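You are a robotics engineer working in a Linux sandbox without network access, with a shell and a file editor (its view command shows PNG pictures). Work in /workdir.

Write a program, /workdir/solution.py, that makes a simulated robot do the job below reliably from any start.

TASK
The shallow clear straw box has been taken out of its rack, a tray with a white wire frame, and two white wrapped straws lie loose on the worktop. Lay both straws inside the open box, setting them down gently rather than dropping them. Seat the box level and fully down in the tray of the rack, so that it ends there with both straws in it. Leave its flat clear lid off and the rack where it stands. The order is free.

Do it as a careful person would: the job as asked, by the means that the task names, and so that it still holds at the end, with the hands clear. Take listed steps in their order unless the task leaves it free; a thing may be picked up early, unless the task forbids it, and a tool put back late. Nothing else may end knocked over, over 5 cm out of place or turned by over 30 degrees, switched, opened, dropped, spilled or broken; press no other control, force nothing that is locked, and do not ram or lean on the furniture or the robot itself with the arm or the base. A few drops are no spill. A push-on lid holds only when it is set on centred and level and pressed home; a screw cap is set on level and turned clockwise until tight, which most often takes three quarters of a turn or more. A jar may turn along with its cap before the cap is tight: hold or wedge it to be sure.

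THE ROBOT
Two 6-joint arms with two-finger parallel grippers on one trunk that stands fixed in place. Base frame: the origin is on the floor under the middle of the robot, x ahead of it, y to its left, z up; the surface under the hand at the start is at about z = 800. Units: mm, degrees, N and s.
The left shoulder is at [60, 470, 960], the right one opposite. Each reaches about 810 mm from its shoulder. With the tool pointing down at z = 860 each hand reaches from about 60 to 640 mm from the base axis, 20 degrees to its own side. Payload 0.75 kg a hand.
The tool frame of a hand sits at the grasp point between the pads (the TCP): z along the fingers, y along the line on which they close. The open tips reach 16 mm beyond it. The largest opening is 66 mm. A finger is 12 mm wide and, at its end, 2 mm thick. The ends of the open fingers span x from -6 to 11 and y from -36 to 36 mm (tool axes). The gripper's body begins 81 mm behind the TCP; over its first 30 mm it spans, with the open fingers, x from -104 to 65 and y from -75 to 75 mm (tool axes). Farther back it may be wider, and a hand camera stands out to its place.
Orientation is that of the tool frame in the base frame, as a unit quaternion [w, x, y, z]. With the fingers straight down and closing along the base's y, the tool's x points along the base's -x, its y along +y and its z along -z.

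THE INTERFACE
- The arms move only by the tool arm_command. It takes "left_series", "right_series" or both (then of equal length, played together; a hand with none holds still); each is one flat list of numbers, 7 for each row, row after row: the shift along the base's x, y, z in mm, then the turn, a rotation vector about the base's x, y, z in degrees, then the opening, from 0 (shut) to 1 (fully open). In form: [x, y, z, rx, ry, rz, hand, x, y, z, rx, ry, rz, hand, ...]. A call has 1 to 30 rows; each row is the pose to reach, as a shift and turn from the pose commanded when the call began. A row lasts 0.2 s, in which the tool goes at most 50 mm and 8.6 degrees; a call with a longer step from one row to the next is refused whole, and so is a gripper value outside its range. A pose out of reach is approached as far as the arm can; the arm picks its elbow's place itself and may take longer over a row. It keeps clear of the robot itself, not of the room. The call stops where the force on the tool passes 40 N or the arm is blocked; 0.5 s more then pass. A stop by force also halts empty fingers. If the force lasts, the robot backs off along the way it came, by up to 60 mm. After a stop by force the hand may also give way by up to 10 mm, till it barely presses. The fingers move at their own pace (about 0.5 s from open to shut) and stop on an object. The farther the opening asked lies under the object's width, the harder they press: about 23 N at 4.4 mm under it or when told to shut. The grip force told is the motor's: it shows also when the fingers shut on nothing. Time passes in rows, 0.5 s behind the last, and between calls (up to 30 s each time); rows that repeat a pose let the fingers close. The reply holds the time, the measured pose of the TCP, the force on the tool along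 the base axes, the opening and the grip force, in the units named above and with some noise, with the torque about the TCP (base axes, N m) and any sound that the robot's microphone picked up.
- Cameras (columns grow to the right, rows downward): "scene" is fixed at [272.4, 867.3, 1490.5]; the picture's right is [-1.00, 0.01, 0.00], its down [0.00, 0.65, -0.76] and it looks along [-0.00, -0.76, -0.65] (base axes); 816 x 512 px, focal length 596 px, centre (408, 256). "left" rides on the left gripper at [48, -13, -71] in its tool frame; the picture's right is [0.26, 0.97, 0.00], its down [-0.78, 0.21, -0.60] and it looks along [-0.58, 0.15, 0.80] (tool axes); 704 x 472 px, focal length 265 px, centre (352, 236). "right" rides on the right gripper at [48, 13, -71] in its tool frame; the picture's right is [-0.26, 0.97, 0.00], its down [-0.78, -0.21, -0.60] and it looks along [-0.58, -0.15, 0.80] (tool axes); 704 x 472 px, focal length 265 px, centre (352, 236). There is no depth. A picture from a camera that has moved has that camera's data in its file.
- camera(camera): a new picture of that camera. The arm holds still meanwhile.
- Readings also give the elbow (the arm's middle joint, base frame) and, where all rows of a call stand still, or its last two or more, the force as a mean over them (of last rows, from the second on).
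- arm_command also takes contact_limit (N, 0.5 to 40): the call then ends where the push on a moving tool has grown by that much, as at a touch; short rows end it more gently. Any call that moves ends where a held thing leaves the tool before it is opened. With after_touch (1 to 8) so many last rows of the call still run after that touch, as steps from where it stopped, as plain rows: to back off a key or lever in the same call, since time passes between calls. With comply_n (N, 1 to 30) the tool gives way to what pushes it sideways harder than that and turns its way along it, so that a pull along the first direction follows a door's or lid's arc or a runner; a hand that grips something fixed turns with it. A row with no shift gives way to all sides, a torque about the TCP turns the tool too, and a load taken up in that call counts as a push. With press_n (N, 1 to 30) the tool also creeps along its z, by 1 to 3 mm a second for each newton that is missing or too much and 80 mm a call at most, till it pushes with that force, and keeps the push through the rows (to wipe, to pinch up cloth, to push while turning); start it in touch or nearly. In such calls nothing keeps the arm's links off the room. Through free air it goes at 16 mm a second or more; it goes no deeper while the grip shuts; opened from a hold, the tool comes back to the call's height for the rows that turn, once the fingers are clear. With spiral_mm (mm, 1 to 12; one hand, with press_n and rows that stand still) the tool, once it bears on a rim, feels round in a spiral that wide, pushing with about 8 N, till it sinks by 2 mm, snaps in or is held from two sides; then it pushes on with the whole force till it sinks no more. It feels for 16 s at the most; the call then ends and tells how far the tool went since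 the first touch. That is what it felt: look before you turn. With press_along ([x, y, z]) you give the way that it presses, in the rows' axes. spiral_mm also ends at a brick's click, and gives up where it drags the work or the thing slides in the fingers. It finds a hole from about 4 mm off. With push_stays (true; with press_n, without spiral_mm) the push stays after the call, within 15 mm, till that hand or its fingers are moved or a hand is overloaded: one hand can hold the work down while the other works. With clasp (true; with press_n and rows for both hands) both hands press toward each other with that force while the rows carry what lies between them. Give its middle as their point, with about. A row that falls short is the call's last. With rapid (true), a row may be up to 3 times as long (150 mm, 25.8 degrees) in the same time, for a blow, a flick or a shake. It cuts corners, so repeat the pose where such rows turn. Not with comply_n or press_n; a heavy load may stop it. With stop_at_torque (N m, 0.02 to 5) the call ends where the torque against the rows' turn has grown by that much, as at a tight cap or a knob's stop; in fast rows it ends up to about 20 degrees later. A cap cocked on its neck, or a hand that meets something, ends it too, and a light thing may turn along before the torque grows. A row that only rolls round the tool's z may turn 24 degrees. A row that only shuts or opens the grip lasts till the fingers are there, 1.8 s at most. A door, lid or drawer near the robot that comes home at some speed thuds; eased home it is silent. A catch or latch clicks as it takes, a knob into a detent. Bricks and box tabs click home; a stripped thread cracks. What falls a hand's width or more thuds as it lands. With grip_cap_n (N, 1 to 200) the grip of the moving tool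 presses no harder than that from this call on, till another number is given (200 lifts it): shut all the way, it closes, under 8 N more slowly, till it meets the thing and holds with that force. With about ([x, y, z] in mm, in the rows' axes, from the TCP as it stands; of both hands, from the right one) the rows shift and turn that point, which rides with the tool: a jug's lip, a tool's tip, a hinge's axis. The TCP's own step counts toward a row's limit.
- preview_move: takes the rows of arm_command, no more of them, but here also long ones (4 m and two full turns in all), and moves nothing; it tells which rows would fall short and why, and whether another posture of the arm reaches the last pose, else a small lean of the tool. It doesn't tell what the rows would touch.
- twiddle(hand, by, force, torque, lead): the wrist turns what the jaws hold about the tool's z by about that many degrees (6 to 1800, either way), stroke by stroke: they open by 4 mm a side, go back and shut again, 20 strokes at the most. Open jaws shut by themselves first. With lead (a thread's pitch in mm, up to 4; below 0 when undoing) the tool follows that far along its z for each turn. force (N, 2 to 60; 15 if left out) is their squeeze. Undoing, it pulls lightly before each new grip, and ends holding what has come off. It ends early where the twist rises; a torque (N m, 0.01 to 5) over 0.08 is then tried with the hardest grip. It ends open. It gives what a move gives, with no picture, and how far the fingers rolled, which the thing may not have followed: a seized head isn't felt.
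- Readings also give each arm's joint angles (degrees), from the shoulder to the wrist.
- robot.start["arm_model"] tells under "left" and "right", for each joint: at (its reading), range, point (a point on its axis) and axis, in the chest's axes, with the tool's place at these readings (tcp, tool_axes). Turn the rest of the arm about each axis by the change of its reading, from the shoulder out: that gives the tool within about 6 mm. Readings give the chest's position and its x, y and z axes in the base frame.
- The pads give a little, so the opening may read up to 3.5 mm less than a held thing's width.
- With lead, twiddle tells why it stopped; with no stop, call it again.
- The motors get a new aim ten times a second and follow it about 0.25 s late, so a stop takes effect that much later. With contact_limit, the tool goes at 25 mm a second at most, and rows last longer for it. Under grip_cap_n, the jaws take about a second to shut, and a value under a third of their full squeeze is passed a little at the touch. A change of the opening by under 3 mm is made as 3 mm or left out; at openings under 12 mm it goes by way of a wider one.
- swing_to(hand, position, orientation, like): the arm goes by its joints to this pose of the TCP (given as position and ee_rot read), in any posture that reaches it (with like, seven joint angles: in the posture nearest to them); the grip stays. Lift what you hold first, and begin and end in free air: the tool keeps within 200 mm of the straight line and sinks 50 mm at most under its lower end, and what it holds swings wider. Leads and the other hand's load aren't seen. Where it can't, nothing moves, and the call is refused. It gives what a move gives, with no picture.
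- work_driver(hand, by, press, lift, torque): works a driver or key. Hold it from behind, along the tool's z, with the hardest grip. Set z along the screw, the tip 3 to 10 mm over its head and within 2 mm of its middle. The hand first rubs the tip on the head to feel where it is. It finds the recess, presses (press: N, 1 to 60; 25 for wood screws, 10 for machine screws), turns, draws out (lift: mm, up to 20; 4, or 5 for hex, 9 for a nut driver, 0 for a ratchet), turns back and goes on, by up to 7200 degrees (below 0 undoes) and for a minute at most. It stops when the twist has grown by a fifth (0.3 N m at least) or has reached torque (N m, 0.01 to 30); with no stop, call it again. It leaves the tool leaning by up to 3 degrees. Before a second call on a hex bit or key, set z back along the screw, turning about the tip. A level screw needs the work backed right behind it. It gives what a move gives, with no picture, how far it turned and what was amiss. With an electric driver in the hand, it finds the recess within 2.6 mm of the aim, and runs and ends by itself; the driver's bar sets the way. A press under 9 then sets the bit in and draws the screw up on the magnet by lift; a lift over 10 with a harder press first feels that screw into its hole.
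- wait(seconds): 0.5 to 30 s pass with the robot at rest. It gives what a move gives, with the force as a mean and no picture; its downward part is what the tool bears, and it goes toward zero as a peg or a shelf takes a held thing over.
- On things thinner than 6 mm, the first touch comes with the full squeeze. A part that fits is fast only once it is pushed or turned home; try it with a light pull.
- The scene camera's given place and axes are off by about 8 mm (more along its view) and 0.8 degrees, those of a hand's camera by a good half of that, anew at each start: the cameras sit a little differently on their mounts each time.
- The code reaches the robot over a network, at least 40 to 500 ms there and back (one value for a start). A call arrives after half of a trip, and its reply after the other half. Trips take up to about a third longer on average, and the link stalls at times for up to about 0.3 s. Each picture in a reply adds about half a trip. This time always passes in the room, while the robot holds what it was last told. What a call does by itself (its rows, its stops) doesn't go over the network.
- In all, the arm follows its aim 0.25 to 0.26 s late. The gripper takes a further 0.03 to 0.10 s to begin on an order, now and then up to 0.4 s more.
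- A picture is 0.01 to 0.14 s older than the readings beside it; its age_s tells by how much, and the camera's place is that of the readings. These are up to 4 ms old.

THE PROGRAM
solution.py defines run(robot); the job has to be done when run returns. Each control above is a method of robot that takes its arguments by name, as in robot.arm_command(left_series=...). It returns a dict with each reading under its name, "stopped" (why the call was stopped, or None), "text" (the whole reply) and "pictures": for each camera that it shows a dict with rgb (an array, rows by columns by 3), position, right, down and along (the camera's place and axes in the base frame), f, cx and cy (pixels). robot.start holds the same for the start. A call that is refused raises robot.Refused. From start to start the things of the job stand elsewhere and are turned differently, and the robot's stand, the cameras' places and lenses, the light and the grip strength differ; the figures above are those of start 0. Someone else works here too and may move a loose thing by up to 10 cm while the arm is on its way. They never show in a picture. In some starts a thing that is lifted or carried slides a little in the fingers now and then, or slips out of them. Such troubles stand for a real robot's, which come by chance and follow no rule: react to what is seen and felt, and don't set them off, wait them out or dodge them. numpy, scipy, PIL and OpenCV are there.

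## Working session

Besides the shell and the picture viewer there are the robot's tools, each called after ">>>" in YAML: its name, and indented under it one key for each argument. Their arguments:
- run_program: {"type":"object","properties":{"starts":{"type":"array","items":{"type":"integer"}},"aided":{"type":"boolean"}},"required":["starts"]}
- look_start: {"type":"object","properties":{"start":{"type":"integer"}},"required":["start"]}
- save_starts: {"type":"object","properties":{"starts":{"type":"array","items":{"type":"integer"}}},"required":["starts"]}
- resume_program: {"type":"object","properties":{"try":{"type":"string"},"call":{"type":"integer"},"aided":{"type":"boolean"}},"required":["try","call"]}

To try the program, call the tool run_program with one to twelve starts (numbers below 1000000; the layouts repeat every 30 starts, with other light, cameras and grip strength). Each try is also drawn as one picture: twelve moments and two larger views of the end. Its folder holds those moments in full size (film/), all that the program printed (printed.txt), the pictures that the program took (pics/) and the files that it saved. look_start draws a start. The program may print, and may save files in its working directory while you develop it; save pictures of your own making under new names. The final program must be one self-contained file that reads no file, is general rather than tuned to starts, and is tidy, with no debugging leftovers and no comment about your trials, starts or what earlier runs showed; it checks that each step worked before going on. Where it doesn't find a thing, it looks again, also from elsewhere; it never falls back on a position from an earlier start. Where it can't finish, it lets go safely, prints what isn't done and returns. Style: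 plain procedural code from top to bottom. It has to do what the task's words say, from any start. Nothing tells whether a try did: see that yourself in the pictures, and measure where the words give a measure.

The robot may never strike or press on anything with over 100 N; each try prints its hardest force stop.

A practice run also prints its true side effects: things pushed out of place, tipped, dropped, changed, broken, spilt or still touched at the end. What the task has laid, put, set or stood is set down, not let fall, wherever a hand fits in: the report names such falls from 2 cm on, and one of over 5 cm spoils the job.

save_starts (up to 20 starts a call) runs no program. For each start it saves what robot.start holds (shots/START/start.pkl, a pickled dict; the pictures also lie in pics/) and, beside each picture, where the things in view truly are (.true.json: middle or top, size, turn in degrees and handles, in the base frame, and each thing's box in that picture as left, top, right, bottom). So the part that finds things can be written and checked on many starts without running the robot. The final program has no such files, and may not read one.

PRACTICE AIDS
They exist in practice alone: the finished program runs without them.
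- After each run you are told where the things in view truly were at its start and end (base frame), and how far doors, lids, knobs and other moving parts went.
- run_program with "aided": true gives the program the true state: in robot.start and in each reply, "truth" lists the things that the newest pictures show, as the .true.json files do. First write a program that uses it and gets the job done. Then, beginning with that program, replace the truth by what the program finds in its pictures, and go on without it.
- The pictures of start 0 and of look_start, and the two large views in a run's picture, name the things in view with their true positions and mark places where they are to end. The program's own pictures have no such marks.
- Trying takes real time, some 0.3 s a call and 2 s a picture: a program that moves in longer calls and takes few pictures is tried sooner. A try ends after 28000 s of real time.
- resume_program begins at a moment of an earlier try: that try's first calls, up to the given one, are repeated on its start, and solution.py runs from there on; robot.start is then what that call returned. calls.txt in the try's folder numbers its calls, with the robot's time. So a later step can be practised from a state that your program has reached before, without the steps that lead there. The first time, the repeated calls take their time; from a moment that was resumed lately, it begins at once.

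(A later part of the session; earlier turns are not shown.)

```bash
cd /workdir && cut -c1-230 runs/030_start0/trace.txt | head -150
```

```text
#1 move l [ 273.3  307.5 1134.4   -0.1    0.5    0.3] err [ 3.9 -2.2 -0.3 -0.  -0.  -0. ] F [9.6, -7.4, 8.0] op 66.0 0.0 t 1.1
#3 move r [ 313.4  -76.3 1080.    -0.     1.7   -2.6] err [ 1.9  2.6 -6.8 -0.   0.3 -0.8] F [15.7, 24.4, 12.8] op 66.0 0.2 t 4.3
#4 move l [ 230.  400. 1090.  -55.  -15.    0.] err [ 1.2  0.6  0.4  0.2 -0.   0.3] F [3.9, -3.2, 0.1] op 66.0 0.1 t 8.0
#5 move r [ 230. -400. 1090.   55.  -15.    0.] err [-1.3 -0.9 -0.6  0.1  0.2  0. ] F [-1.9, 2.1, -5.5] op 66.0 0.1 t 13.0
   register left [ 3.6 -0.9  1.6  0.7 -2.6  1.4] 
#8 LOOK 0 ['scene', 'left', 'right'] hunt ['rack', 'box', 'first straw', 'second straw'] 11.3s
     rack   slr [ 443.8  -73.4  800.3 -100.1    0.2   -0. ]  148 147 145 | t410/1.0 392 392 392 192 244 138 391 392 391 ERR [ 0.8  1.6  0.3 -0.1  0. ]
     box    slr [451.7 152.3 799.8   2.    0.5   0.1]  112 111 55 | t221/1.0 206 206 205 198 198 198 206 -16 3 ERR [ 1.9  1.3 -0.2 -1.   0. ]
     first  sl- [273.1 241.9 800.  121.8   0.1   0. ]  41 40 40 | t102/1.0 90 90 89 90 90 89 ERR [ 2.1  1.9  0.  -0.2  0. ]
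     second sl- [441.7 388.4 799.9  11.5  -0.    0. ]  39 39 39 | t98/1.0 86 86 86 86 86 67 ERR [ 2.7  1.4 -0.1  0.5  0. ]
CHOOSE first straw ('1.8', 'left', array([  0. ,  -3. ,  15.7, -90. ,  -0. ,   0. ]), array([437.7, 151.8, 803.9, 162. ,  -0.5,   0. ])) 1.0s
#9 move l [275.5 234.5 950.6  51.4   8.    0. ] err [ 0.1 -1.3  0.3 -0.2  0.1 -0.1] F [-0.8, -0.6, -3.7] op 66.0 0.1 t 31.6
#11 LOOK 1 ['scene', 'left'] hunt ['first straw'] 1.2s
     rack   s-- [ 445.1  -72.6  800.3 -100.1    0.2    0.1]  t122/0.7 | t122/0.7 ERR [ 2.1  2.4  0.3 -0.1  0. ]
     box    s-- [452.6 152.9 799.8   2.2   0.4   0.2]  t108/0.8 | t112/0.8 ERR [ 2.7  1.8 -0.2 -0.8  0. ]
     first  sl- [273.9 242.2 800.2 121.9   0.   -0. ]  t52/1.0 41 40 40 | t94/1.0 80 80 80 71 71 80 ERR [ 2.9  2.2  0.2 -0.1  0. ]
     second sl- [442.6 388.6 799.8  11.4  -0.    0. ]  t51/1.0 | t96/1.0 ERR [ 3.6  1.6 -0.2  0.4  0. ]
#12 move l [276.5 243.8 860.9  31.9  -0.   -0. ] err [-1.1  1.3 -1.1 -0.1  0.   0.3] F [1.6, -1.3, -1.4] op 66.0 0.1 t 36.3
#14 LOOK 2 ['scene', 'left'] hunt ['first straw'] 1.1s
     rack   s-- [ 444.9  -72.6  800.4 -100.1    0.1    0. ]  t147/0.8 | t147/0.8 ERR [ 1.9  2.4  0.4 -0.1  0. ]
     box    s-- [452.4 152.9 799.8   2.2   0.3   0.2]  t85/0.7 | t85/0.7 ERR [ 2.5  1.8 -0.2 -0.8  0. ]
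     first  sl- [273.7 242.2 800.1 121.9   0.1   0. ]  t29/0.5 18 17 | t59/0.7 43 42 50 50 49 ERR [ 2.7  2.2  0.1 -0.1  0. ]
     second sl- [442.7 388.4 799.7  11.4   0.1  -0. ]  t52/1.0 | t91/1.0 ERR [ 3.7  1.5 -0.3  0.4  0. ]
#15 fingers l 30 -> 30.0 0.1 [274.8 246.4 860.1  31.9   0.1   0.4]
#16 move l [276.2 243.8 842.8  31.9   0.   -0.1] err [-0.7  0.  -0.4 -0.1  0.2  0.1] F [-0.7, 1.6, -2.3] op 30.0 0.1 t 41.5
#17 move l [276.2 243.8 827.1  31.9   0.   -0.1] err [ 0.8 -0.2 -0.   0.3  0.1 -0.3] F [-1.1, 1.8, -1.8] op 30.0 0.0 t 43.6
#26 touch l [276.2 243.8 815.8  31.9   0.   -0.1] True z [9.4 8.1 6.3 5.6 3.9 2.7 2.4 0.9 0.8] Fz [ 5.9  5.9  6.9  6.3  5.9  6.5  6.7 10.5  2.3] err [ 0.3  0.4  0.8 -0.1 -0.1 -0.1]
#27 fingers l 18.1 -> 18.4 0.8 [276.8 243.8 816.6  31.8  -0.2  -0.3]
   jaws [10.71, 10.9] 10.4 8.7 1.8s
#28 pinch 10.90 -> 10.4 8.7 [276.8 243.8 816.7  32.   -0.2  -0.3]
#29 move l [276.8 243.8 836.7  32.   -0.2  -0.3] err [-0.3  0.6 -0.2 -0.1 -0.   0.2] F [0.5, -1.8, -2.2] op 11.2 1.7 t 57.2
#30 move l [439.6 155.6 866.5  72.2  -0.3   0.1] err [ 0.3 -0.3  1.5  0.2 -0.1 -0. ] F [-2.6, 1.7, -1.8] op 11.2 1.6 t 62.1
#31 move r [273.1  50.  971.   15.3 -43.3   0. ] err [-1.  -0.2 -2.1  0.   0.3 -0.1] F [-0.1, -1.2, -2.2] op 66.0 0.1 t 68.2
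   register right [ 4.4  2.4 -0.2  0.4 -0.1 -0.7] 
#34 LOOK 3 ['scene', 'left', 'right'] hunt ['box'] 2.7s
     rack   s-r [ 444.1  -72.5  800.4 -100.3    0.1   -0. ]  t23/0.1 | t79/0.5 ERR [ 1.1  2.5  0.4 -0.3  0. ]
     box    slr [451.7 152.  799.9   2.4   0.2   0.2]  t82/0.6 69 56 30 | t159/0.8 143 78 23 146 12 11 ERR [ 1.8  0.9 -0.1 -0.6  0. ]
     first  slr [439.  149.9 850.2 164.   -0.   -1.9] left t15/0.4 | t39/0.7 ERR [ 4.  -0.2 -1.8  1.   0. ]
     second slr [441.3 387.3 799.6  11.4   0.    0.1]  t51/1.0 | t118/1.0 ERR [ 2.3  0.2 -0.4  0.4  0. ]
#35 move l [438.  155.6 868.6  71.1   1.4   0.1] err [ 1.3 -0.8  0.5 -0.   0.1 -0.1] F [4.0, -2.9, -0.2] op 11.2 1.9 t 73.7
#36 move l [438.  155.6 832.6  71.1   1.4   0.1] err [-0.5  0.5 -1.4  0.  -0.1  0.2] F [4.9, -3.9, -0.8] op 11.2 1.6 t 76.2
#47 touch l [438.  155.6 821.6  71.1   1.4   0.1] True z [ 7.9  6.   4.8  2.6  2.4  2.   0.3 -0.3 -1.1 -1.2 -1.3] Fz [ 5.7  5.8  6.5  4.5  4.5  6.3  4.3  5.8  5.5 10.8 -1.3] err [-0.3  0.2 -1.3  0.2  0.  -0.1]
#48 fingers l 19 -> 18.4 0.0 [437.7 155.8 820.3  71.3   1.4  -0. ]
#49 move l [437.7 155.8 880.   71.3   1.4  -0. ] err [-0.1  0.4  1.1  0.3  0.1 -0.2] F [-0.1, 0.5, -1.3] op 18.4 0.0 t 90.9
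#50 move l [412.5 141.1 949.4  71.6   1.5  -0.2] err [-0.4  0.6  0.5 -0.1  0.  -0.1] F [0.1, -1.1, -1.8] op 18.4 0.0 t 93.5
#51 fingers l 66.0 -> 66.0 0.0 [412.5 142.  950.   71.4   1.3  -0.5]
#53 LOOK 4 ['scene', 'left'] hunt ['first straw'] 1.7s
     rack   s-- [ 444.5  -73.4  800.5 -100.     0.1   -0. ]  t55/0.3 | t56/0.3 ERR [ 1.5  1.6  0.5 -0.   0. ]
     box    sl- [452.5 151.4 799.8   2.3   0.2   0.1]  t123/1.0 | t190/1.0 ERR [ 1.6  0.3 -0.2 -0.7  0. ]
     first  sl- [436.4 152.4 803.3 160.7  -0.1  -0.3]  t32/0.9 28 28 27 | t64/1.0 52 52 49 53 53 18 ERR [ 2.4  0.4 -0.7 -0.3  0. ]
     second sl- [441.5 387.4 799.6  11.3  -0.1   0. ]  t52/1.0 | t99/1.0 ERR [ 2.5  0.4 -0.4  0.3  0. ]
#54 move l [ 230.  400. 1090.  -55.  -15.    0.] err [-0.8  0.5 -1.4  0.1  0.5 -0.1] F [-2.3, -1.9, -5.1] op 66.0 0.0 t 102.9
#55 move r [ 230. -400. 1090.   55.  -15.    0.] err [ 0.7 -0.5 -0.4 -0.   0.2  0.1] F [2.2, 0.7, 0.8] op 66.0 0.0 t 109.0
#58 LOOK 5 ['scene', 'left', 'right'] hunt ['rack', 'box', 'first straw', 'second straw'] 9.3s
     rack   slr [ 444.5  -73.8  800.6 -100.1    0.1    0. ]  t177/1.0 164 164 163 | t432/1.0 414 413 413 258 251 94 414 413 413 ERR [ 1.5  1.2  0.6 -0.1  0. ]
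     box    slr [452.5 151.3 799.7   2.2   0.2   0.1]  t125/1.0 111 110 49 | t210/1.0 196 195 61 194 190 189 194 22 18 ERR [ 1.6  0.3 -0.3 -0.8  0. ]
     first  slr [436.4 152.5 803.9 160.7  -0.3  -0.4] box t38/0.9 27 27 25 | t111/0.9 100 100 73 100 99 65 106 106 105 ERR [ 2.4  0.5 -0.1 -0.3  0. ]
     second sl- [441.6 387.4 799.5  11.5  -0.1   0.1]  t52/1.0 39 39 39 | t98/1.0 84 84 84 84 84 66 ERR [ 2.6  0.4 -0.5  0.5  0. ]
CHOOSE second straw ('2.1', 'left', array([  0. ,  -3. ,  15.7, -90. ,  -0. ,   0. ]), array([466.5, 151.8, 803.6, -17.8,   0.3,   0.1])) 1.1s
#59 move l [455.  400.9 948.  -62.8   7.    0. ] err [-0.6 -0.7  1.3 -0.2 -0.1  0.2] F [4.1, -1.8, 1.5] op 66.0 0.1 t 124.8
#61 LOOK 6 ['scene', 'left'] hunt ['second straw'] 1.4s
     rack   sl- [ 444.4  -73.6  800.6 -100.1    0.1   -0. ]  t41/0.3 | t65/0.3 ERR [ 1.4  1.4  0.6 -0.1  0. ]
     box    sl- [452.5 151.5 799.7   2.3   0.2   0.1]  t49/0.4 | t97/0.4 ERR [ 1.6  0.5 -0.3 -0.7  0. ]
     first  -l- [436.  152.5 804.  161.   -0.3  -0.4] box t6/0.3 | t17/0.3 ERR [ 2.   0.5 -0.  -0.   0. ]
     second sl- [441.7 387.2 799.5  11.4  -0.1   0. ]  t51/1.0 39 39 39 | t99/1.0 85 85 85 85 85 85 ERR [ 2.7  0.2 -0.5  0.4  0. ]
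#62 move l [442.2 384.3 860.2 -78.6   0.    0.1] err [ 0.  -0.9 -0.5  0.2  0.  -0. ] F [3.1, -0.8, -1.2] op 66.0 0.0 t 129.5
#64 LOOK 7 ['scene', 'left'] hunt ['second straw'] 1.2s
     rack   sl- [ 444.6  -73.2  800.6 -100.3    0.1   -0. ]  t115/0.6 | t135/0.6 ERR [ 1.6  1.8  0.6 -0.3  0. ]
     box    -l- [452.3 151.3 799.8   2.2   0.2   0.1]  t3/0.0 | t63/0.9 ERR [ 1.3  0.2 -0.2 -0.8  0. ]
     first  -l- [436.  152.2 804.  160.9  -0.4  -0.3] box t0/0.0 | t30/1.0 ERR [ 2.   0.2  0.  -0.1  0. ]
     second sl- [441.6 387.1 799.5  11.3  -0.1   0. ]  t22/0.5 11 11 9 | t56/0.7 43 43 23 42 42 42 ERR [ 2.6  0.1 -0.5  0.3  0. ]
#65 fingers l 30 -> 30.0 0.0 [442.5 382.9 859.6 -78.7  -0.2   0.2]
#66 move l [442.2 384.2 842.2 -78.7   0.    0.1] err [-0.4 -0.1 -0.3 -0.  -0.  -0.1] F [0.8, -0.6, -2.5] op 30.0 0.1 t 134.7
#67 move l [442.2 384.2 826.5 -78.7   0.    0.1] err [-0.3 -0.3  0.2  0.  -0.2  0. ] F [-3.2, 0.5, -1.4] op 30.0 0.0 t 136.8
#77 touch l [442.2 384.2 815.2 -78.7   0.    0.1] True z [10.2  9.2  7.2  6.   4.5  2.4  2.   0.3  0.2 -0. ] Fz [ 4.7  4.9  2.9  4.6  6.   5.2  5.3  7.3 11.8  0.3] err [ 0.3  1.  -0.  -0.3  0.   0.1]
#78 fingers l 18.1 -> 18.4 0.0 [442.5 385.  815.4 -79.   -0.1   0.1]
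   jaws [10.71, 10.9] 11.2 2.3 1.3s
#79 pinch 10.90 -> 11.2 2.3 [442.8 385.5 815.5 -78.4   0.1   0.2]
#80 move l [442.8 385.5 835.5 -78.4   0.1   0.2] err [ 2.  -0.3  1.  -0.1 -0.  -0. ] F [9.2, -3.4, 1.0] op 11.2 1.5 t 150.7
#81 move l [ 465.8  150.   865.7 -107.8    0.1   -0.1] err [-0.6 -0.5 -0.4  0.3 -0.  -0.1] F [-4.1, 2.6, -2.7] op 11.2 2.8 t 155.9
#82 move r [314.5  13.1 974.9  43.4 -44.    0. ] err [-0.1 -0.  -1.  -0.3  0.3 -0.1] F [0.1, -2.4, -3.5] op 66.0 0.1 t 161.7
#85 LOOK 8 ['scene', 'left', 'right'] hunt ['box'] 2.5s
     rack   slr [ 444.1  -74.9  800.5 -100.    -0.    -0.1]  t21/0.1 | t77/0.3 ERR [1.2 0.1 0.5 0.  0. ]
     box    slr [452.4 151.6 799.8   2.5   0.2   0.1]  t90/0.7 77 53 19 | t198/0.8 185 78 8 185 46 31 ERR [ 1.5  0.6 -0.2 -0.5  0. ]
     first  s-r [436.2 152.7 804.2 161.1  -0.6  -0.1] box t39/0.9 | t77/1.0 ERR [2.2 0.7 0.2 0.1 0. ]
     second slr [464.8 152.1 850.  -17.4   0.3   0.3] left t10/0.4 | t37/0.4 ERR [ 1.8  1.1 -0.  -0.4  0. ]
#86 move l [ 466.2  150.6  830.  -107.7    0.    -0.3] err [ 0.8  0.8 -1.5 -0.1  0.  -0. ] F [2.2, -0.7, -1.4] op 11.2 2.1 t 167.6
#95 touch l [ 466.2  150.6  819.  -107.7    0.    -0.3] True z [6.  4.3 3.6 3.2 1.7 1.4 1.4 1.4 1.2] Fz [ 4.1  5.8  2.9  3.5  4.9  5.8  5.6  7.4 -4.1] err [-0.7  1.9  1.2  0.3  0.3 -0.3]
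#96 fingers l 19.2 -> 19.2 0.1 [ 465.3  152.3  820.6 -107.4    0.2   -0.5]
#97 move l [ 465.3  152.3  880.  -107.4    0.2   -0.5] err [ 1.3 -0.2  0.6  0.1 -0.   0.1] F [2.6, -1.7, -1.6] op 19.2 0.0 t 180.9
#98 move l [ 487.2  169.7  950.1 -107.3    0.1   -0.3] err [0.2 0.4 0.1 0.  0.1 0.1] F [0.6, -0.4, -2.3] op 19.2 0.0 t 183.5
#99 fingers l 66.0 -> 66.0 0.0 [ 487.5  170.1  950.4 -107.2    0.2   -0.3]
#101 LOOK 9 ['scene', 'left'] hunt ['second straw'] 1.6s
     rack   sl- [ 444.   -73.7  800.6 -100.1   -0.    -0.1]  t39/0.2 | t142/0.6 ERR [ 1.   1.3  0.6 -0.1  0. ]
     box    sl- [452.6 150.8 799.8   2.4   0.3   0. ]  t113/0.9 | t191/0.9 ERR [ 1.6  0.8 -0.2 -0.6  0. ]
     first  sl- [436.4 152.3 804.1 160.8  -0.7  -0.1] box t36/0.9 | t73/1.0 ERR [ 1.4  0.3  0.1 -0.2  0. ]
     second sl- [465.7 154.7 804.5 -17.3  -0.    0.5]  t45/0.9 40 40 40 | t97/1.0 84 84 84 85 84 84 ERR [ 1.7  0.6  0.5 -0.3  0. ]
#102 move l [ 230.  400. 1090.  -55.  -15.    0.] err [ 0.4  1.7 -1.   0.3 -0.1 -0.3] F [-0.4, 1.4, -2.4] op 66.0 0.1 t 192.1
#103 move r [ 230. -400. 1090.   55.  -15.    0.] err [ 0.8 -0.3 -0.4 -0.3  0.3  0. ] F [1.6, -2.4, -1.9] op 66.0 0.0 t 197.8
#106 LOOK 10 ['scene', 'left', 'right'] hunt ['rack', 'box', 'first straw', 'second straw'] 9.7s
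     rack   slr [ 444.4  -74.3  800.7 -100.2   -0.    -0.1]  t176/1.0 163 163 163 | t427/1.0 409 409 409 265 93 102 407 407 407 ERR [ 1.4  0.7  0.7 -0.2  0. ]
     box    slr [452.8 150.9 799.8   2.2   0.3   0. ]  t119/1.0 104 104 104 | t202/1.0 187 187 187 182 182 3 186 15 13 ERR [ 1.9  0.9 -0.2 -0.8  0. ]
     first  slr [436.6 152.8 804.2 160.6  -0.9  -0.1] box t35/0.9 25 24 23 | t118/0.9 104 104 66 102 102 73 104 104 103 ERR [ 1.7  0.8  0.2 -0.4  0. ]
     second slr [465.7 155.  804.6 -17.1   0.    0.3] box t51/0.9 39 39 39 | t143/0.9 130 130 130 130 130 126 131 131 130 ERR [ 1.7  1.   0.6 -0.1  0. ]
   route l least 0.32 0.7s
CHOOSE box ('11.5', 'left', array([58.7, 55.6, 32.7, 90. , 30. , -0. ]), array([443.9, -77.3, 804.7,  79.8,   0. ,   0.1])) 0.7s
CHOOSE box ('6.6', 'left', array([-58.7,  -3. ,  35. , -90. ,  -0. ,   0. ]), array([311.5, 124.5, 800. , -29.5,   0. ,   0. ])) 1.1s
#107 move l [ 446.7  164.3 1009.8  -78.7    8.6    0. ] err [ 1.  -0.7  0.9  0.1 -0.   0.2] F [17.2, -15.3, 8.7] op 66.0 0.2 t 215.2
#109 LOOK 11 ['scene', 'left'] hunt ['box'] 2.1s
     rack   sl- [ 444.3  -74.   800.7 -100.    -0.1   -0.1]  t66/0.3 | t155/0.6 ERR [ 1.3  1.   0.7 -0.   0. ]
     box    sl- [452.7 150.9 799.8   2.5   0.3   0. ]  t119/1.0 104 104 104 | t217/1.0 201 201 200 201 201 201 ERR [ 1.8  0.9 -0.2 -0.5  0. ]
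     first  sl- [436.5 152.2 804.1 160.8  -1.   -0.1] box t35/0.9 | t78/1.0 ERR [ 1.5  0.2  0.1 -0.2  0. ]
     second sl- [465.7 154.6 804.5 -17.1  -0.    0.5] box t52/0.9 | t100/1.0 ERR [ 1.7  0.6  0.5 -0.1  0. ]
#110 move l [394.3 145.4 873.1 -87.5   0.   -0.3] err [ 1.2 -0.2  3.6  0.2 -0.2  0.2] F [6.0, -5.7, 1.5] op 66.0 0.1 t 221.2
#112 LOOK 12 ['scene', 'left'] hunt ['box'] 1.8s
     rack   sl- [ 444.3  -74.1  800.7 -100.1   -0.1   -0.1]  t35/0.2 | t124/0.5 ERR [ 1.3  0.9  0.7 -0.1  0. ]
     box    sl- [452.7 150.7 799.8   2.3   0.4  -0. ]  t93/0.7 79 61 27 | t134/0.7 119 79 30 119 118 118 ERR [ 1.9  0.7 -0.2 -0.7  0. ]
     first  sl- [436.  152.5 804.  160.9  -1.2  -0.1] box t25/0.8 | t52/1.0 ERR [ 1.1  0.4  0.  -0.1  0. ]
     second sl- [465.6 154.6 804.4 -17.    0.    0.5] box t32/0.5 | t63/0.8 ERR [ 1.6  0.5  0.4 -0.   0. ]
#113 fingers l 28 -> 28.0 0.0 [394.6 145.6 876.3 -87.2  -0.    0.2]
#114 move l [394.4 145.3 858.  -87.7  -0.   -0.4] err [-1.5 -0.  -0.2 -0.2 -0.2  0. ] F [0.2, -1.2, -1.6] op 28.0 0.1 t 227.0
#115 move l [394.4 145.3 835.2 -87.7  -0.   -0.4] err [-0.  -0.6 -0.2  0.3  0.2 -0.1] F [4.1, -4.6, -1.4] op 28.0 0.1 t 229.3
#116 fingers l 0 -> 2.4 23.2 [394.3 144.7 835.1 -87.4   0.1  -0.5]
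#117 move l [394.3 144.7 869.1 -87.4   0.1  -0.5] err [-1.4  1.5 -2.3  0.1  0.3 -0.2] F [-2.2, 3.2, -2.2] op 2.4 23.1 t 234.1
#118 move l [ 258.6  150.6  868.7 -119.5    0.1   -0.1] err [ 0.9 -0.3 -2.1 -0.2 -0.1 -0.2] F [3.1, -3.5, -1.4] op 2.4 22.3 t 238.0
#119 move r [287.3 -68.5 990.3  98.5 -39.1   0. ] err [-0.8 -0.7  0.3  0.1  0.1 -0.2] F [-2.8, -2.1, -2.2] op 66.0 0.2 t 242.9
#122 LOOK 13 ['scene', 'left', 'right'] hunt ['rack'] 3.4s
     rack   s-r [444.6 -74.4 800.7 -99.9  -0.1  -0.1]  t157/0.9 144 144 52 | t200/0.9 184 184 78 -3 ERR [1.6 0.6 0.7 0.1 0. ]
     box    s-r [311.3 124.2 830.3 -29.7   1.   -0.1] left t46/0.4 | t123/0.6 ERR [ 1.6  1.   0.3 -0.7  1. ]
     first  slr [298.1 134.4 834.6 129.   -1.7   0.3] box t13/0.4 | t71/0.9 ERR [1.2 1.3 0.6 0.  1. ]
     second s-r [325.2 120.2 834.5 -49.2   0.6  -0. ] box t19/0.4 | t68/0.9 ERR [ 2.3  1.2  0.5 -0.2  1. ]
#123 move l [ 258.1  150.3  869.3 -119.3   -0.     0.7] err [ 0.8 -0.6 -0.3 -0.2  0.1 -0. ] F [3.5, -5.8, -0.7] op 2.4 22.5 t 249.1
#124 move l [ 258.1  150.3  845.3 -119.3   -0.     0.7] err [-1.3  0.8 -1.2  0.1  0.  -0.3] F [1.5, -0.4, -2.7] op 2.4 23.0 t 251.4
#133 touch l [ 258.1  150.3  834.3 -119.3   -0.     0.7] True z [8.  7.  4.7 3.7 2.7 2.  1.9 1.9 1.8] Fz [ 5.   5.7  5.   6.8  5.8  6.7  9.2 12.2 -3.2] err [-0.4  0.9  1.8  0.2 -0.   0.2]
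#134 fingers l 16 -> 16.0 0.0 [ 257.7  151.2  836.1 -119.2   -0.1    0.9]
#135 move l [ 257.7  151.2  880.  -119.2   -0.1    0.9] err [ 0.1 -0.9  2.6  0.2 -0.   0.4] F [6.1, -9.8, 1.1] op 16.0 0.1 t 264.4
#136 move l [ 318.6  168.4 1001.7 -119.    -0.2    1.3] err [-0.9  0.1  1.4  0.  -0.2  0.2] F [-0.9, 1.1, -1.7] op 16.0 0.0 t 267.5
#137 fingers l 66.0 -> 66.0 0.0 [ 317.8  168.4 1003.4 -119.    -0.4    1.5]
#139 LOOK 14 ['scene', 'left'] hunt ['box'] 2.8s
     rack   sl- [444.4 -74.2 800.7 -99.9  -0.1  -0.1]  t138/0.8 | t181/0.8 ERR [1.4 0.8 0.7 0.1 0. ]
     box    sl- [310.7 124.7 799.9 -29.1   0.2  -0. ]  t108/0.9 106 106 99 | t253/1.0 238 238 229 238 238 238 ERR [ 1.8  0.7 -0.1 -0.1  0. ]
     first  sl- [297.2 134.6 803.8 129.7  -1.   -0.1] box t23/0.7 | t56/1.0 ERR [ 1.2  0.6 -0.2  0.7  0. ]
     second sl- [324.  120.9 804.3 -48.5   0.    0.3] box t52/0.9 | t102/1.0 ERR [ 2.  -0.1  0.3  0.5  0. ]
#140 move l [ 230.  400. 1090.  -55.  -15.    0.] err [-0.5 -0.4 -0.6 -0.1  0.1 -0.1] F [-2.6, -1.5, -5.5] op 66.0 0.0 t 276.4
#141 move r [ 230. -400. 1090.   55.  -15.    0.] err [ 0.5 -1.1  0.6 -0.  -0.1 -0.4] F [1.2, 0.8, 0.6] op 66.0 0.0 t 281.4
#144 LOOK 15 ['scene', 'left', 'right'] hunt ['rack', 'box', 'first straw', 'second straw'] 9.9s
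     rack   slr [ 444.2  -73.9  800.7 -100.    -0.1   -0.1]  t178/1.0 163 163 163 | t416/1.0 397 397 397 250 201 228 397 397 397 ERR [ 1.2  1.1  0.7 -0.   0. ]
     box    sl- [310.7 124.6 799.7 -29.1   0.3   0. ]  t78/0.6 64 43 43 | t128/0.6 113 112 61 103 25 21 ERR [ 1.8  0.5 -0.3 -0.1  0. ]
     first  sl- [297.2 134.3 803.7 129.8  -1.2  -0.1] box t16/0.4 10 | t32/0.4 17 28 25 ERR [ 1.3  0.2 -0.3  0.8  0. ]
     second sl- [324.  120.8 804.1 -48.4   0.3   0.3] box t31/0.5 31 24 21 | t49/0.5 49 46 40 39 36 28 21 11 ERR [ 2.  -0.2  0.1  0.6  0. ]
```

```bash
cd /workdir && cut -c1-230 runs/030_start0/trace.txt | sed -n 150,235p
```

```text
     second sl- [324.  120.8 804.1 -48.4   0.3   0.3] box t31/0.5 31 24 21 | t49/0.5 49 46 40 39 36 28 21 11 ERR [ 2.  -0.2  0.1  0.6  0. ]
   route r least 0.32 0.8s
   route r least 0.32 0.8s
CHOOSE box ('6.0', 'right', array([ 58.7,  24.6,  35.7,  90. , -30. ,   0. ]), array([ 443.7,  -76.9,  804.7, -100. ,   -0.1,   -0.1])) 1.6s
#145 move r [303.4  26.  996.1  36.8  -7.1   0. ] err [-1.5  0.6 -0.3 -0.1 -0.2 -0.1] F [-3.6, -8.1, -4.7] op 66.0 0.0 t 299.8
#147 LOOK 16 ['scene', 'right'] hunt ['box'] 2.9s
     rack   s-r [444.4 -74.3 800.7 -99.9  -0.1  -0.1]  t160/1.0 | t235/1.0 ERR [1.4 0.8 0.7 0.1 0. ]
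     box    s-r [310.7 124.7 800.  -29.    0.4   0. ]  t77/0.6 64 63 62 | t171/0.8 155 155 154 156 155 148 ERR [1.8 0.7 0.  0.  0. ]
     first  s-r [298.1 134.7 804.1 129.6  -1.3  -0.1] box t16/0.4 | t29/0.6 ERR [2.1 0.6 0.1 0.6 0. ]
     second s-r [324.2 121.4 804.6 -48.5   0.4   0.3] box t32/0.5 | t59/0.6 ERR [2.2 0.4 0.6 0.5 0. ]
#148 move r [374.2 117.7 873.4  60.8 -30.    0.4] err [-3.8  1.2 -1.4  0.1  0.4  0.3] F [-10.3, -18.0, -3.7] op 66.0 0.1 t 307.6
#150 LOOK 17 ['scene', 'right'] hunt ['box'] 2.2s
     rack   s-- [ 444.3  -74.   800.7 -100.1   -0.1   -0.1]  t95/0.6 | t95/0.6 ERR [ 1.3  1.   0.7 -0.1  0. ]
     box    s-r [310.7 124.9 800.1 -29.    0.3   0.1]  t52/0.4 40 39 27 | t91/0.4 77 76 30 77 70 24 ERR [ 1.8  0.9  0.1 -0.   0. ]
     first  s-r [298.  134.4 804.1 129.4  -1.4  -0.1] box t16/0.4 | t38/0.4 ERR [2.  0.3 0.1 0.4 0. ]
     second s-r [323.8 121.  804.5 -48.7   0.5   0.2] box t31/0.5 | t49/0.5 ERR [ 1.9 -0.   0.5  0.3  0. ]
#151 fingers r 28 -> 28.0 0.0 [371.6 120.1 873.7  60.9 -29.7   0.8]
#152 move r [374.1 117.8 858.2  60.8 -30.1   0.4] err [-0.6  1.3 -0.9  0.2 -0.3 -0.1] F [9.4, 16.5, -1.4] op 28.0 0.1 t 313.9
#153 move r [374.1 117.8 835.4  60.8 -30.1   0.4] err [-1.5  1.   1.3  0.1 -0.2  0.2] F [6.4, 13.9, 0.3] op 28.0 0.1 t 316.2
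#154 move r [374.1 117.8 835.4  60.8 -30.1   0.4] err [-1.  -0.2  0.4  0.1 -0.  -0.1] F [-10.4, -17.8, -3.3] op 28.0 0.0 t 318.1
#155 fingers r 0 -> 2.4 23.4 [373.6 118.1 836.6  60.9 -30.2   0.2]
#156 move r [373.6 118.1 870.6  60.9 -30.2   0.2] err [ 0.4 -0.6 -3.   0.1  0.4 -0.1] F [-2.7, -2.0, -2.9] op 2.4 23.1 t 323.0
   route r least 0.32 0.8s
#158 move r [ 457.7 -139.   875.5  -10.   -30.    -0.2] err [-2.4 -0.3 -3.  -0.1  0.5 -0.1] F [-3.8, -4.8, -3.6] op 2.4 22.8 t 336.6
#159 move r [ 457.7 -139.   875.5  -10.   -30.    -0.2] err [ 0.2  0.7 -0.3 -0.2  0.   0.2] F [1.5, 4.0, -2.0] op 2.4 22.8 t 338.6
#160 move l [ 458.8   58.7 1010.7  -92.2  -28.3    0. ] err [ 0.3  3.1  2.2 -0.2  0.3  0.5] F [-15.2, 12.4, -9.6] op 66.0 0.1 t 344.1
#163 LOOK 18 ['scene', 'right', 'left'] hunt ['rack'] 5.1s
     rack   slr [444.3 -74.  800.6 -99.9  -0.1  -0.2]  t92/0.5 78 78 73 | t186/0.5 169 168 168 171 153 175 170 168 151 ERR [1.3 1.  0.6 0.1 0. ]
     box    sl- [ 445.8  -75.9  840.1 -101.     0.5   -0.5] right t20/0.4 | t55/0.6 ERR [ 1.9  0.9  0.1 -1.   0. ]
     first  sl- [451.4 -67.1 839.2  58.1  -0.8   0.8] box t7/0.6 23 20 11 | t11/1.0 3 29 4 24 52 18 ERR [ 2.5 -5.2 -4.8  0.1  0. ]
     second sl- [ 446.4  -90.   844.5 -120.6    0.4   -0.4] box t19/0.4 | t68/0.9 ERR [ 1.4  0.9  0.5 -0.6  0. ]
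#164 move r [ 457.3 -138.7  875.7   -8.9  -30.4   -0.5] err [ 1.  -1.1 -0.6 -0.4  0.   0.2] F [-0.2, -0.9, -1.9] op 2.4 23.4 t 352.0
#165 move r [ 457.3 -138.7  851.7   -8.9  -30.4   -0.5] err [ 0.4  0.2 -1.1  0.1  0.1 -0.3] F [-4.1, -6.4, -2.9] op 2.4 23.0 t 354.3
#174 touch r [ 457.3 -138.7  840.7   -8.9  -30.4   -0.5] True z [9.3 5.9 4.6 3.  1.6 1.5 1.1 0.6 0.4] Fz [ 3.6  3.4  4.5  5.1  5.9  5.7  5.2  7.1 -2.6] err [ 0.2 -0.7  0.4 -0.  -0.1 -0.3]
#175 fingers r 16 -> 16.0 0.0 [ 457.6 -139.2  841.2   -9.   -30.7   -0.8]
#176 move r [ 457.6 -139.2  880.    -9.   -30.7   -0.8] err [ 2.   1.5  3.9 -0.3 -0.3  0.6] F [3.6, 5.7, -1.4] op 16.0 0.0 t 366.7
   route r least 0.48 1.1s
#177 move r [ 443.8 -144.7 1007.8   20.7    5.6    0. ] err [ 0.4 -0.8  0.9 -0.3 -0.  -0.3] F [-5.6, -4.7, -4.6] op 16.0 0.1 t 372.9
#178 fingers r 66.0 -> 65.6 0.0 [ 444.3 -145.4 1008.9   20.4    5.4   -0.2]
#180 LOOK 19 ['scene', 'right'] hunt ['box'] 3.6s
     rack   s-r [443.9 -74.2 800.5 -99.8  -0.1  -0.2]  t94/0.5 | t177/0.4 ERR [0.9 0.8 0.5 0.2 0. ]
     box    s-- [427.8 -20.8 833.8  76.9  17.3   3.8]  t48/0.6 70 63 61 | t83/0.7 50 37 26 26 46 ERR [-11.5  63.7  28.9  -4.1   0. ]
     first  s-r [444.3 -91.3 808.8  61.1  -0.6   0.7] box t1/0.9 32 29 25 | t92/1.0 ERR [1.3 0.7 0.8 0.1 0. ]
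     second s-r [448.7 -60.3 809.4  59.2  -0.5   1.1] box t0/0.9 29 27 26 | t65/1.0 ERR [1.7 2.6 1.4 0.2 0. ]
#181 move l [ 230.  400. 1090.  -55.  -15.    0.] err [ 1.4  1.4  0.4 -0.2 -0.2 -0.3] F [-0.7, -1.8, -4.5] op 66.0 0.0 t 384.7
#182 move r [ 230. -400. 1090.   55.  -15.    0.] err [ 0.2 -0.2  1.9  0.1 -0.3 -0.8] F [3.7, -1.6, 2.2] op 65.6 0.0 t 389.7
#185 LOOK 20 ['scene', 'left', 'right'] hunt ['rack', 'box', 'first straw', 'second straw'] 11.7s
     rack   slr [ 444.2  -73.9  800.5 -100.1   -0.1   -0.2]  t155/0.9 22 19 19 | t353/0.9 -20 -1 -38 46 56 -22 339 333 333 ERR [ 1.2  1.1  0.5 -0.1  0. ]
     box    sl- [427.7 -20.9 833.9  77.   17.4   3.8]  t105/0.8 78 65 41 | t117/0.8 88 73 60 20 18 23 94 44 34 ERR [-11.7  63.6  28.9  -4.    0. ]
     first  slr [444.  -91.  808.8  61.   -0.6   0.7] box t45/1.0 36 36 33 | t114/1.0 77 71 64 75 65 69 92 75 80 ERR [ 1.   1.   0.8 -0.   0. ]
     second slr [448.1 -61.2 809.5  58.8  -0.6   0.9] box t36/1.0 29 28 27 | t91/1.0 65 74 65 68 26 47 54 40 62 ERR [ 1.2  1.8  1.5 -0.2  0. ]
   route l least -0.94 0.9s
CHOOSE box None 0.9s
   route l least -1.01 0.8s
   route l least -0.98 0.9s
   route l least -1.03 0.8s
   route l least -0.97 0.8s
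   route l least -0.90 0.8s
   route l least -1.07 0.7s
CHOOSE box None 5.0s
#188 LOOK 21 ['scene', 'left', 'right'] hunt ['rack', 'box', 'first straw', 'second straw'] 11.3s
     rack   slr [ 444.3  -74.   800.5 -100.1   -0.1   -0.2]  t154/0.9 28 13 10 | t354/0.9 -14 -12 -11 62 38 0 258 257 252 ERR [ 1.3  1.   0.5 -0.1  0. ]
     box    sl- [427.4 -21.  833.8  76.8  17.4   3.9]  t109/0.8 82 56 39 | t116/0.8 93 78 52 58 52 26 91 91 18 ERR [-11.9  63.5  28.8  -4.2   0. ]
     first  slr [443.7 -90.7 808.8  61.   -0.6   0.7] box t46/1.0 36 35 34 | t112/1.0 72 92 66 75 54 63 96 80 80 ERR [0.8 1.2 0.8 0.  0. ]
     second slr [448.1 -61.3 809.3  58.7  -0.6   1. ] box t39/1.0 30 28 27 | t92/1.0 66 65 64 50 60 55 60 57 ERR [ 1.1  1.6  1.3 -0.3  0. ]
   route l least -0.93 0.7s
CHOOSE box None 0.7s
   route l least -0.94 0.7s
   route l least -1.04 0.6s
   route l least -1.02 0.7s
   route l least -0.97 0.7s
   route l least -1.01 0.7s
   route l least -0.95 0.7s
CHOOSE box None 4.3s
#191 LOOK 22 ['scene', 'left', 'right'] hunt ['rack', 'box', 'first straw', 'second straw'] 8.9s
     rack   slr [ 444.3  -73.9  800.6 -100.1   -0.1   -0.2]  t153/0.9 43 23 18 | t364/0.9 80 -10 -3 61 28 50 343 343 343 ERR [ 1.4  1.1  0.6 -0.1  0. ]
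     box    sl- [430.4 -81.9 791.8  75.4  22.2   5.6]  t109/0.8 72 54 37 | t112/0.8 128 79 51 25 21 21 94 81 27 ERR [ -7.8   3.9 -13.8  -5.6   0. ]
     first  slr [444.6 -90.1 809.2  61.3   0.3   0.2] box t46/1.0 37 36 36 | t0/1.0 51 22 62 63 61 ERR [1.6 1.9 1.2 0.3 0. ]
     second slr [448.6 -61.9 808.7  58.7  -0.5   1.1] box t39/1.0 30 29 28 | t5/0.5 64 70 69 57 33 65 ERR [ 1.6  1.   0.7 -0.3  0. ]
CHOOSE second straw None 0.0s
#194 LOOK 23 ['scene', 'left', 'right'] hunt ['rack', 'box', 'first straw', 'second straw'] 9.0s
     rack   slr [444.6 -73.9 800.5 -99.9  -0.1  -0.2]  t143/0.8 131 51 36 | t344/0.9 326 119 34 324 61 62 335 335 330 ERR [1.6 1.1 0.5 0.1 0. ]
     box    sl- [430.4 -82.3 791.9  75.7  22.6   5.5]  t94/0.9 82 62 58 | t157/0.9 95 87 88 90 64 115 96 87 29 ERR [ -7.8   3.7 -13.7  -5.3   0. ]
     first  slr [444.  -90.3 809.2  61.2   0.7   0.4] box t43/1.0 37 34 32 | t107/1.0 90 78 87 92 87 56 87 81 93 ERR [1.  1.7 1.2 0.2 0. ]
     second slr [448.6 -61.9 808.8  58.8  -0.9   1. ]  t38/1.0 28 27 23 | t79/1.0 67 67 64 66 58 36 ERR [ 1.6  1.1  0.8 -0.2  0. ]
CHOOSE second straw None 0.0s
```

```bash
cd /workdir && python dev/lk.py -frack 30s0:19,20 && cp dev/v.png dev/v1.png && python dev/lk.py -n -frack 30s0:19,20; ls dev runs
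```

```text
dev:
D.pkl
build.sh
cal1.pkl
cal1.py
cal2.py
cal3.py
clean.py
e1.pkl
e2.pkl
err1.py
err2.py
err3.py
ex1.py
ex2.py
ex3.py
ex4.py
ex5.py
explore_lib.py
fg.py
fing0.py
fing1.py
fing2.py
fv.py
fv2.py
fv3.py
gl.py
gr1.py
hand0.py
hooks.py
hv.py
kin.py
lk.py
m1.py
o.txt
o1.txt
o2.txt
rp.py
sg.py
sg2.py
sheet.py
sheet0.png
sheet1.png
sheet2.png
sheet3.png
st1.py
st2.py
sub.py
tp1.py
tp2.py
tp3.py
tv1.py
tv2.py
v.png
v1.png
vis0.py
vis1.py

runs:
002_start1
004_start7
005_start7
006_start12
006_start28
006_start3
006_start6
007_start12
007_start3
007_start7
008_start15
009_start15
010_start15
011_start15
012_start15
013_start15
014_start15
015_start15
016_start15
017_start15
018_start15
019_start15
020_start15
021_start15
022_start15
023_start15
024_start0
024_start19
024_start2
024_start22
024_start3
024_start7
025_start0
025_start3
026_start0
027_start0
028_start0
029_start0
030_start0
030_start19
030_start2
030_start22
030_start3
030_start7
```

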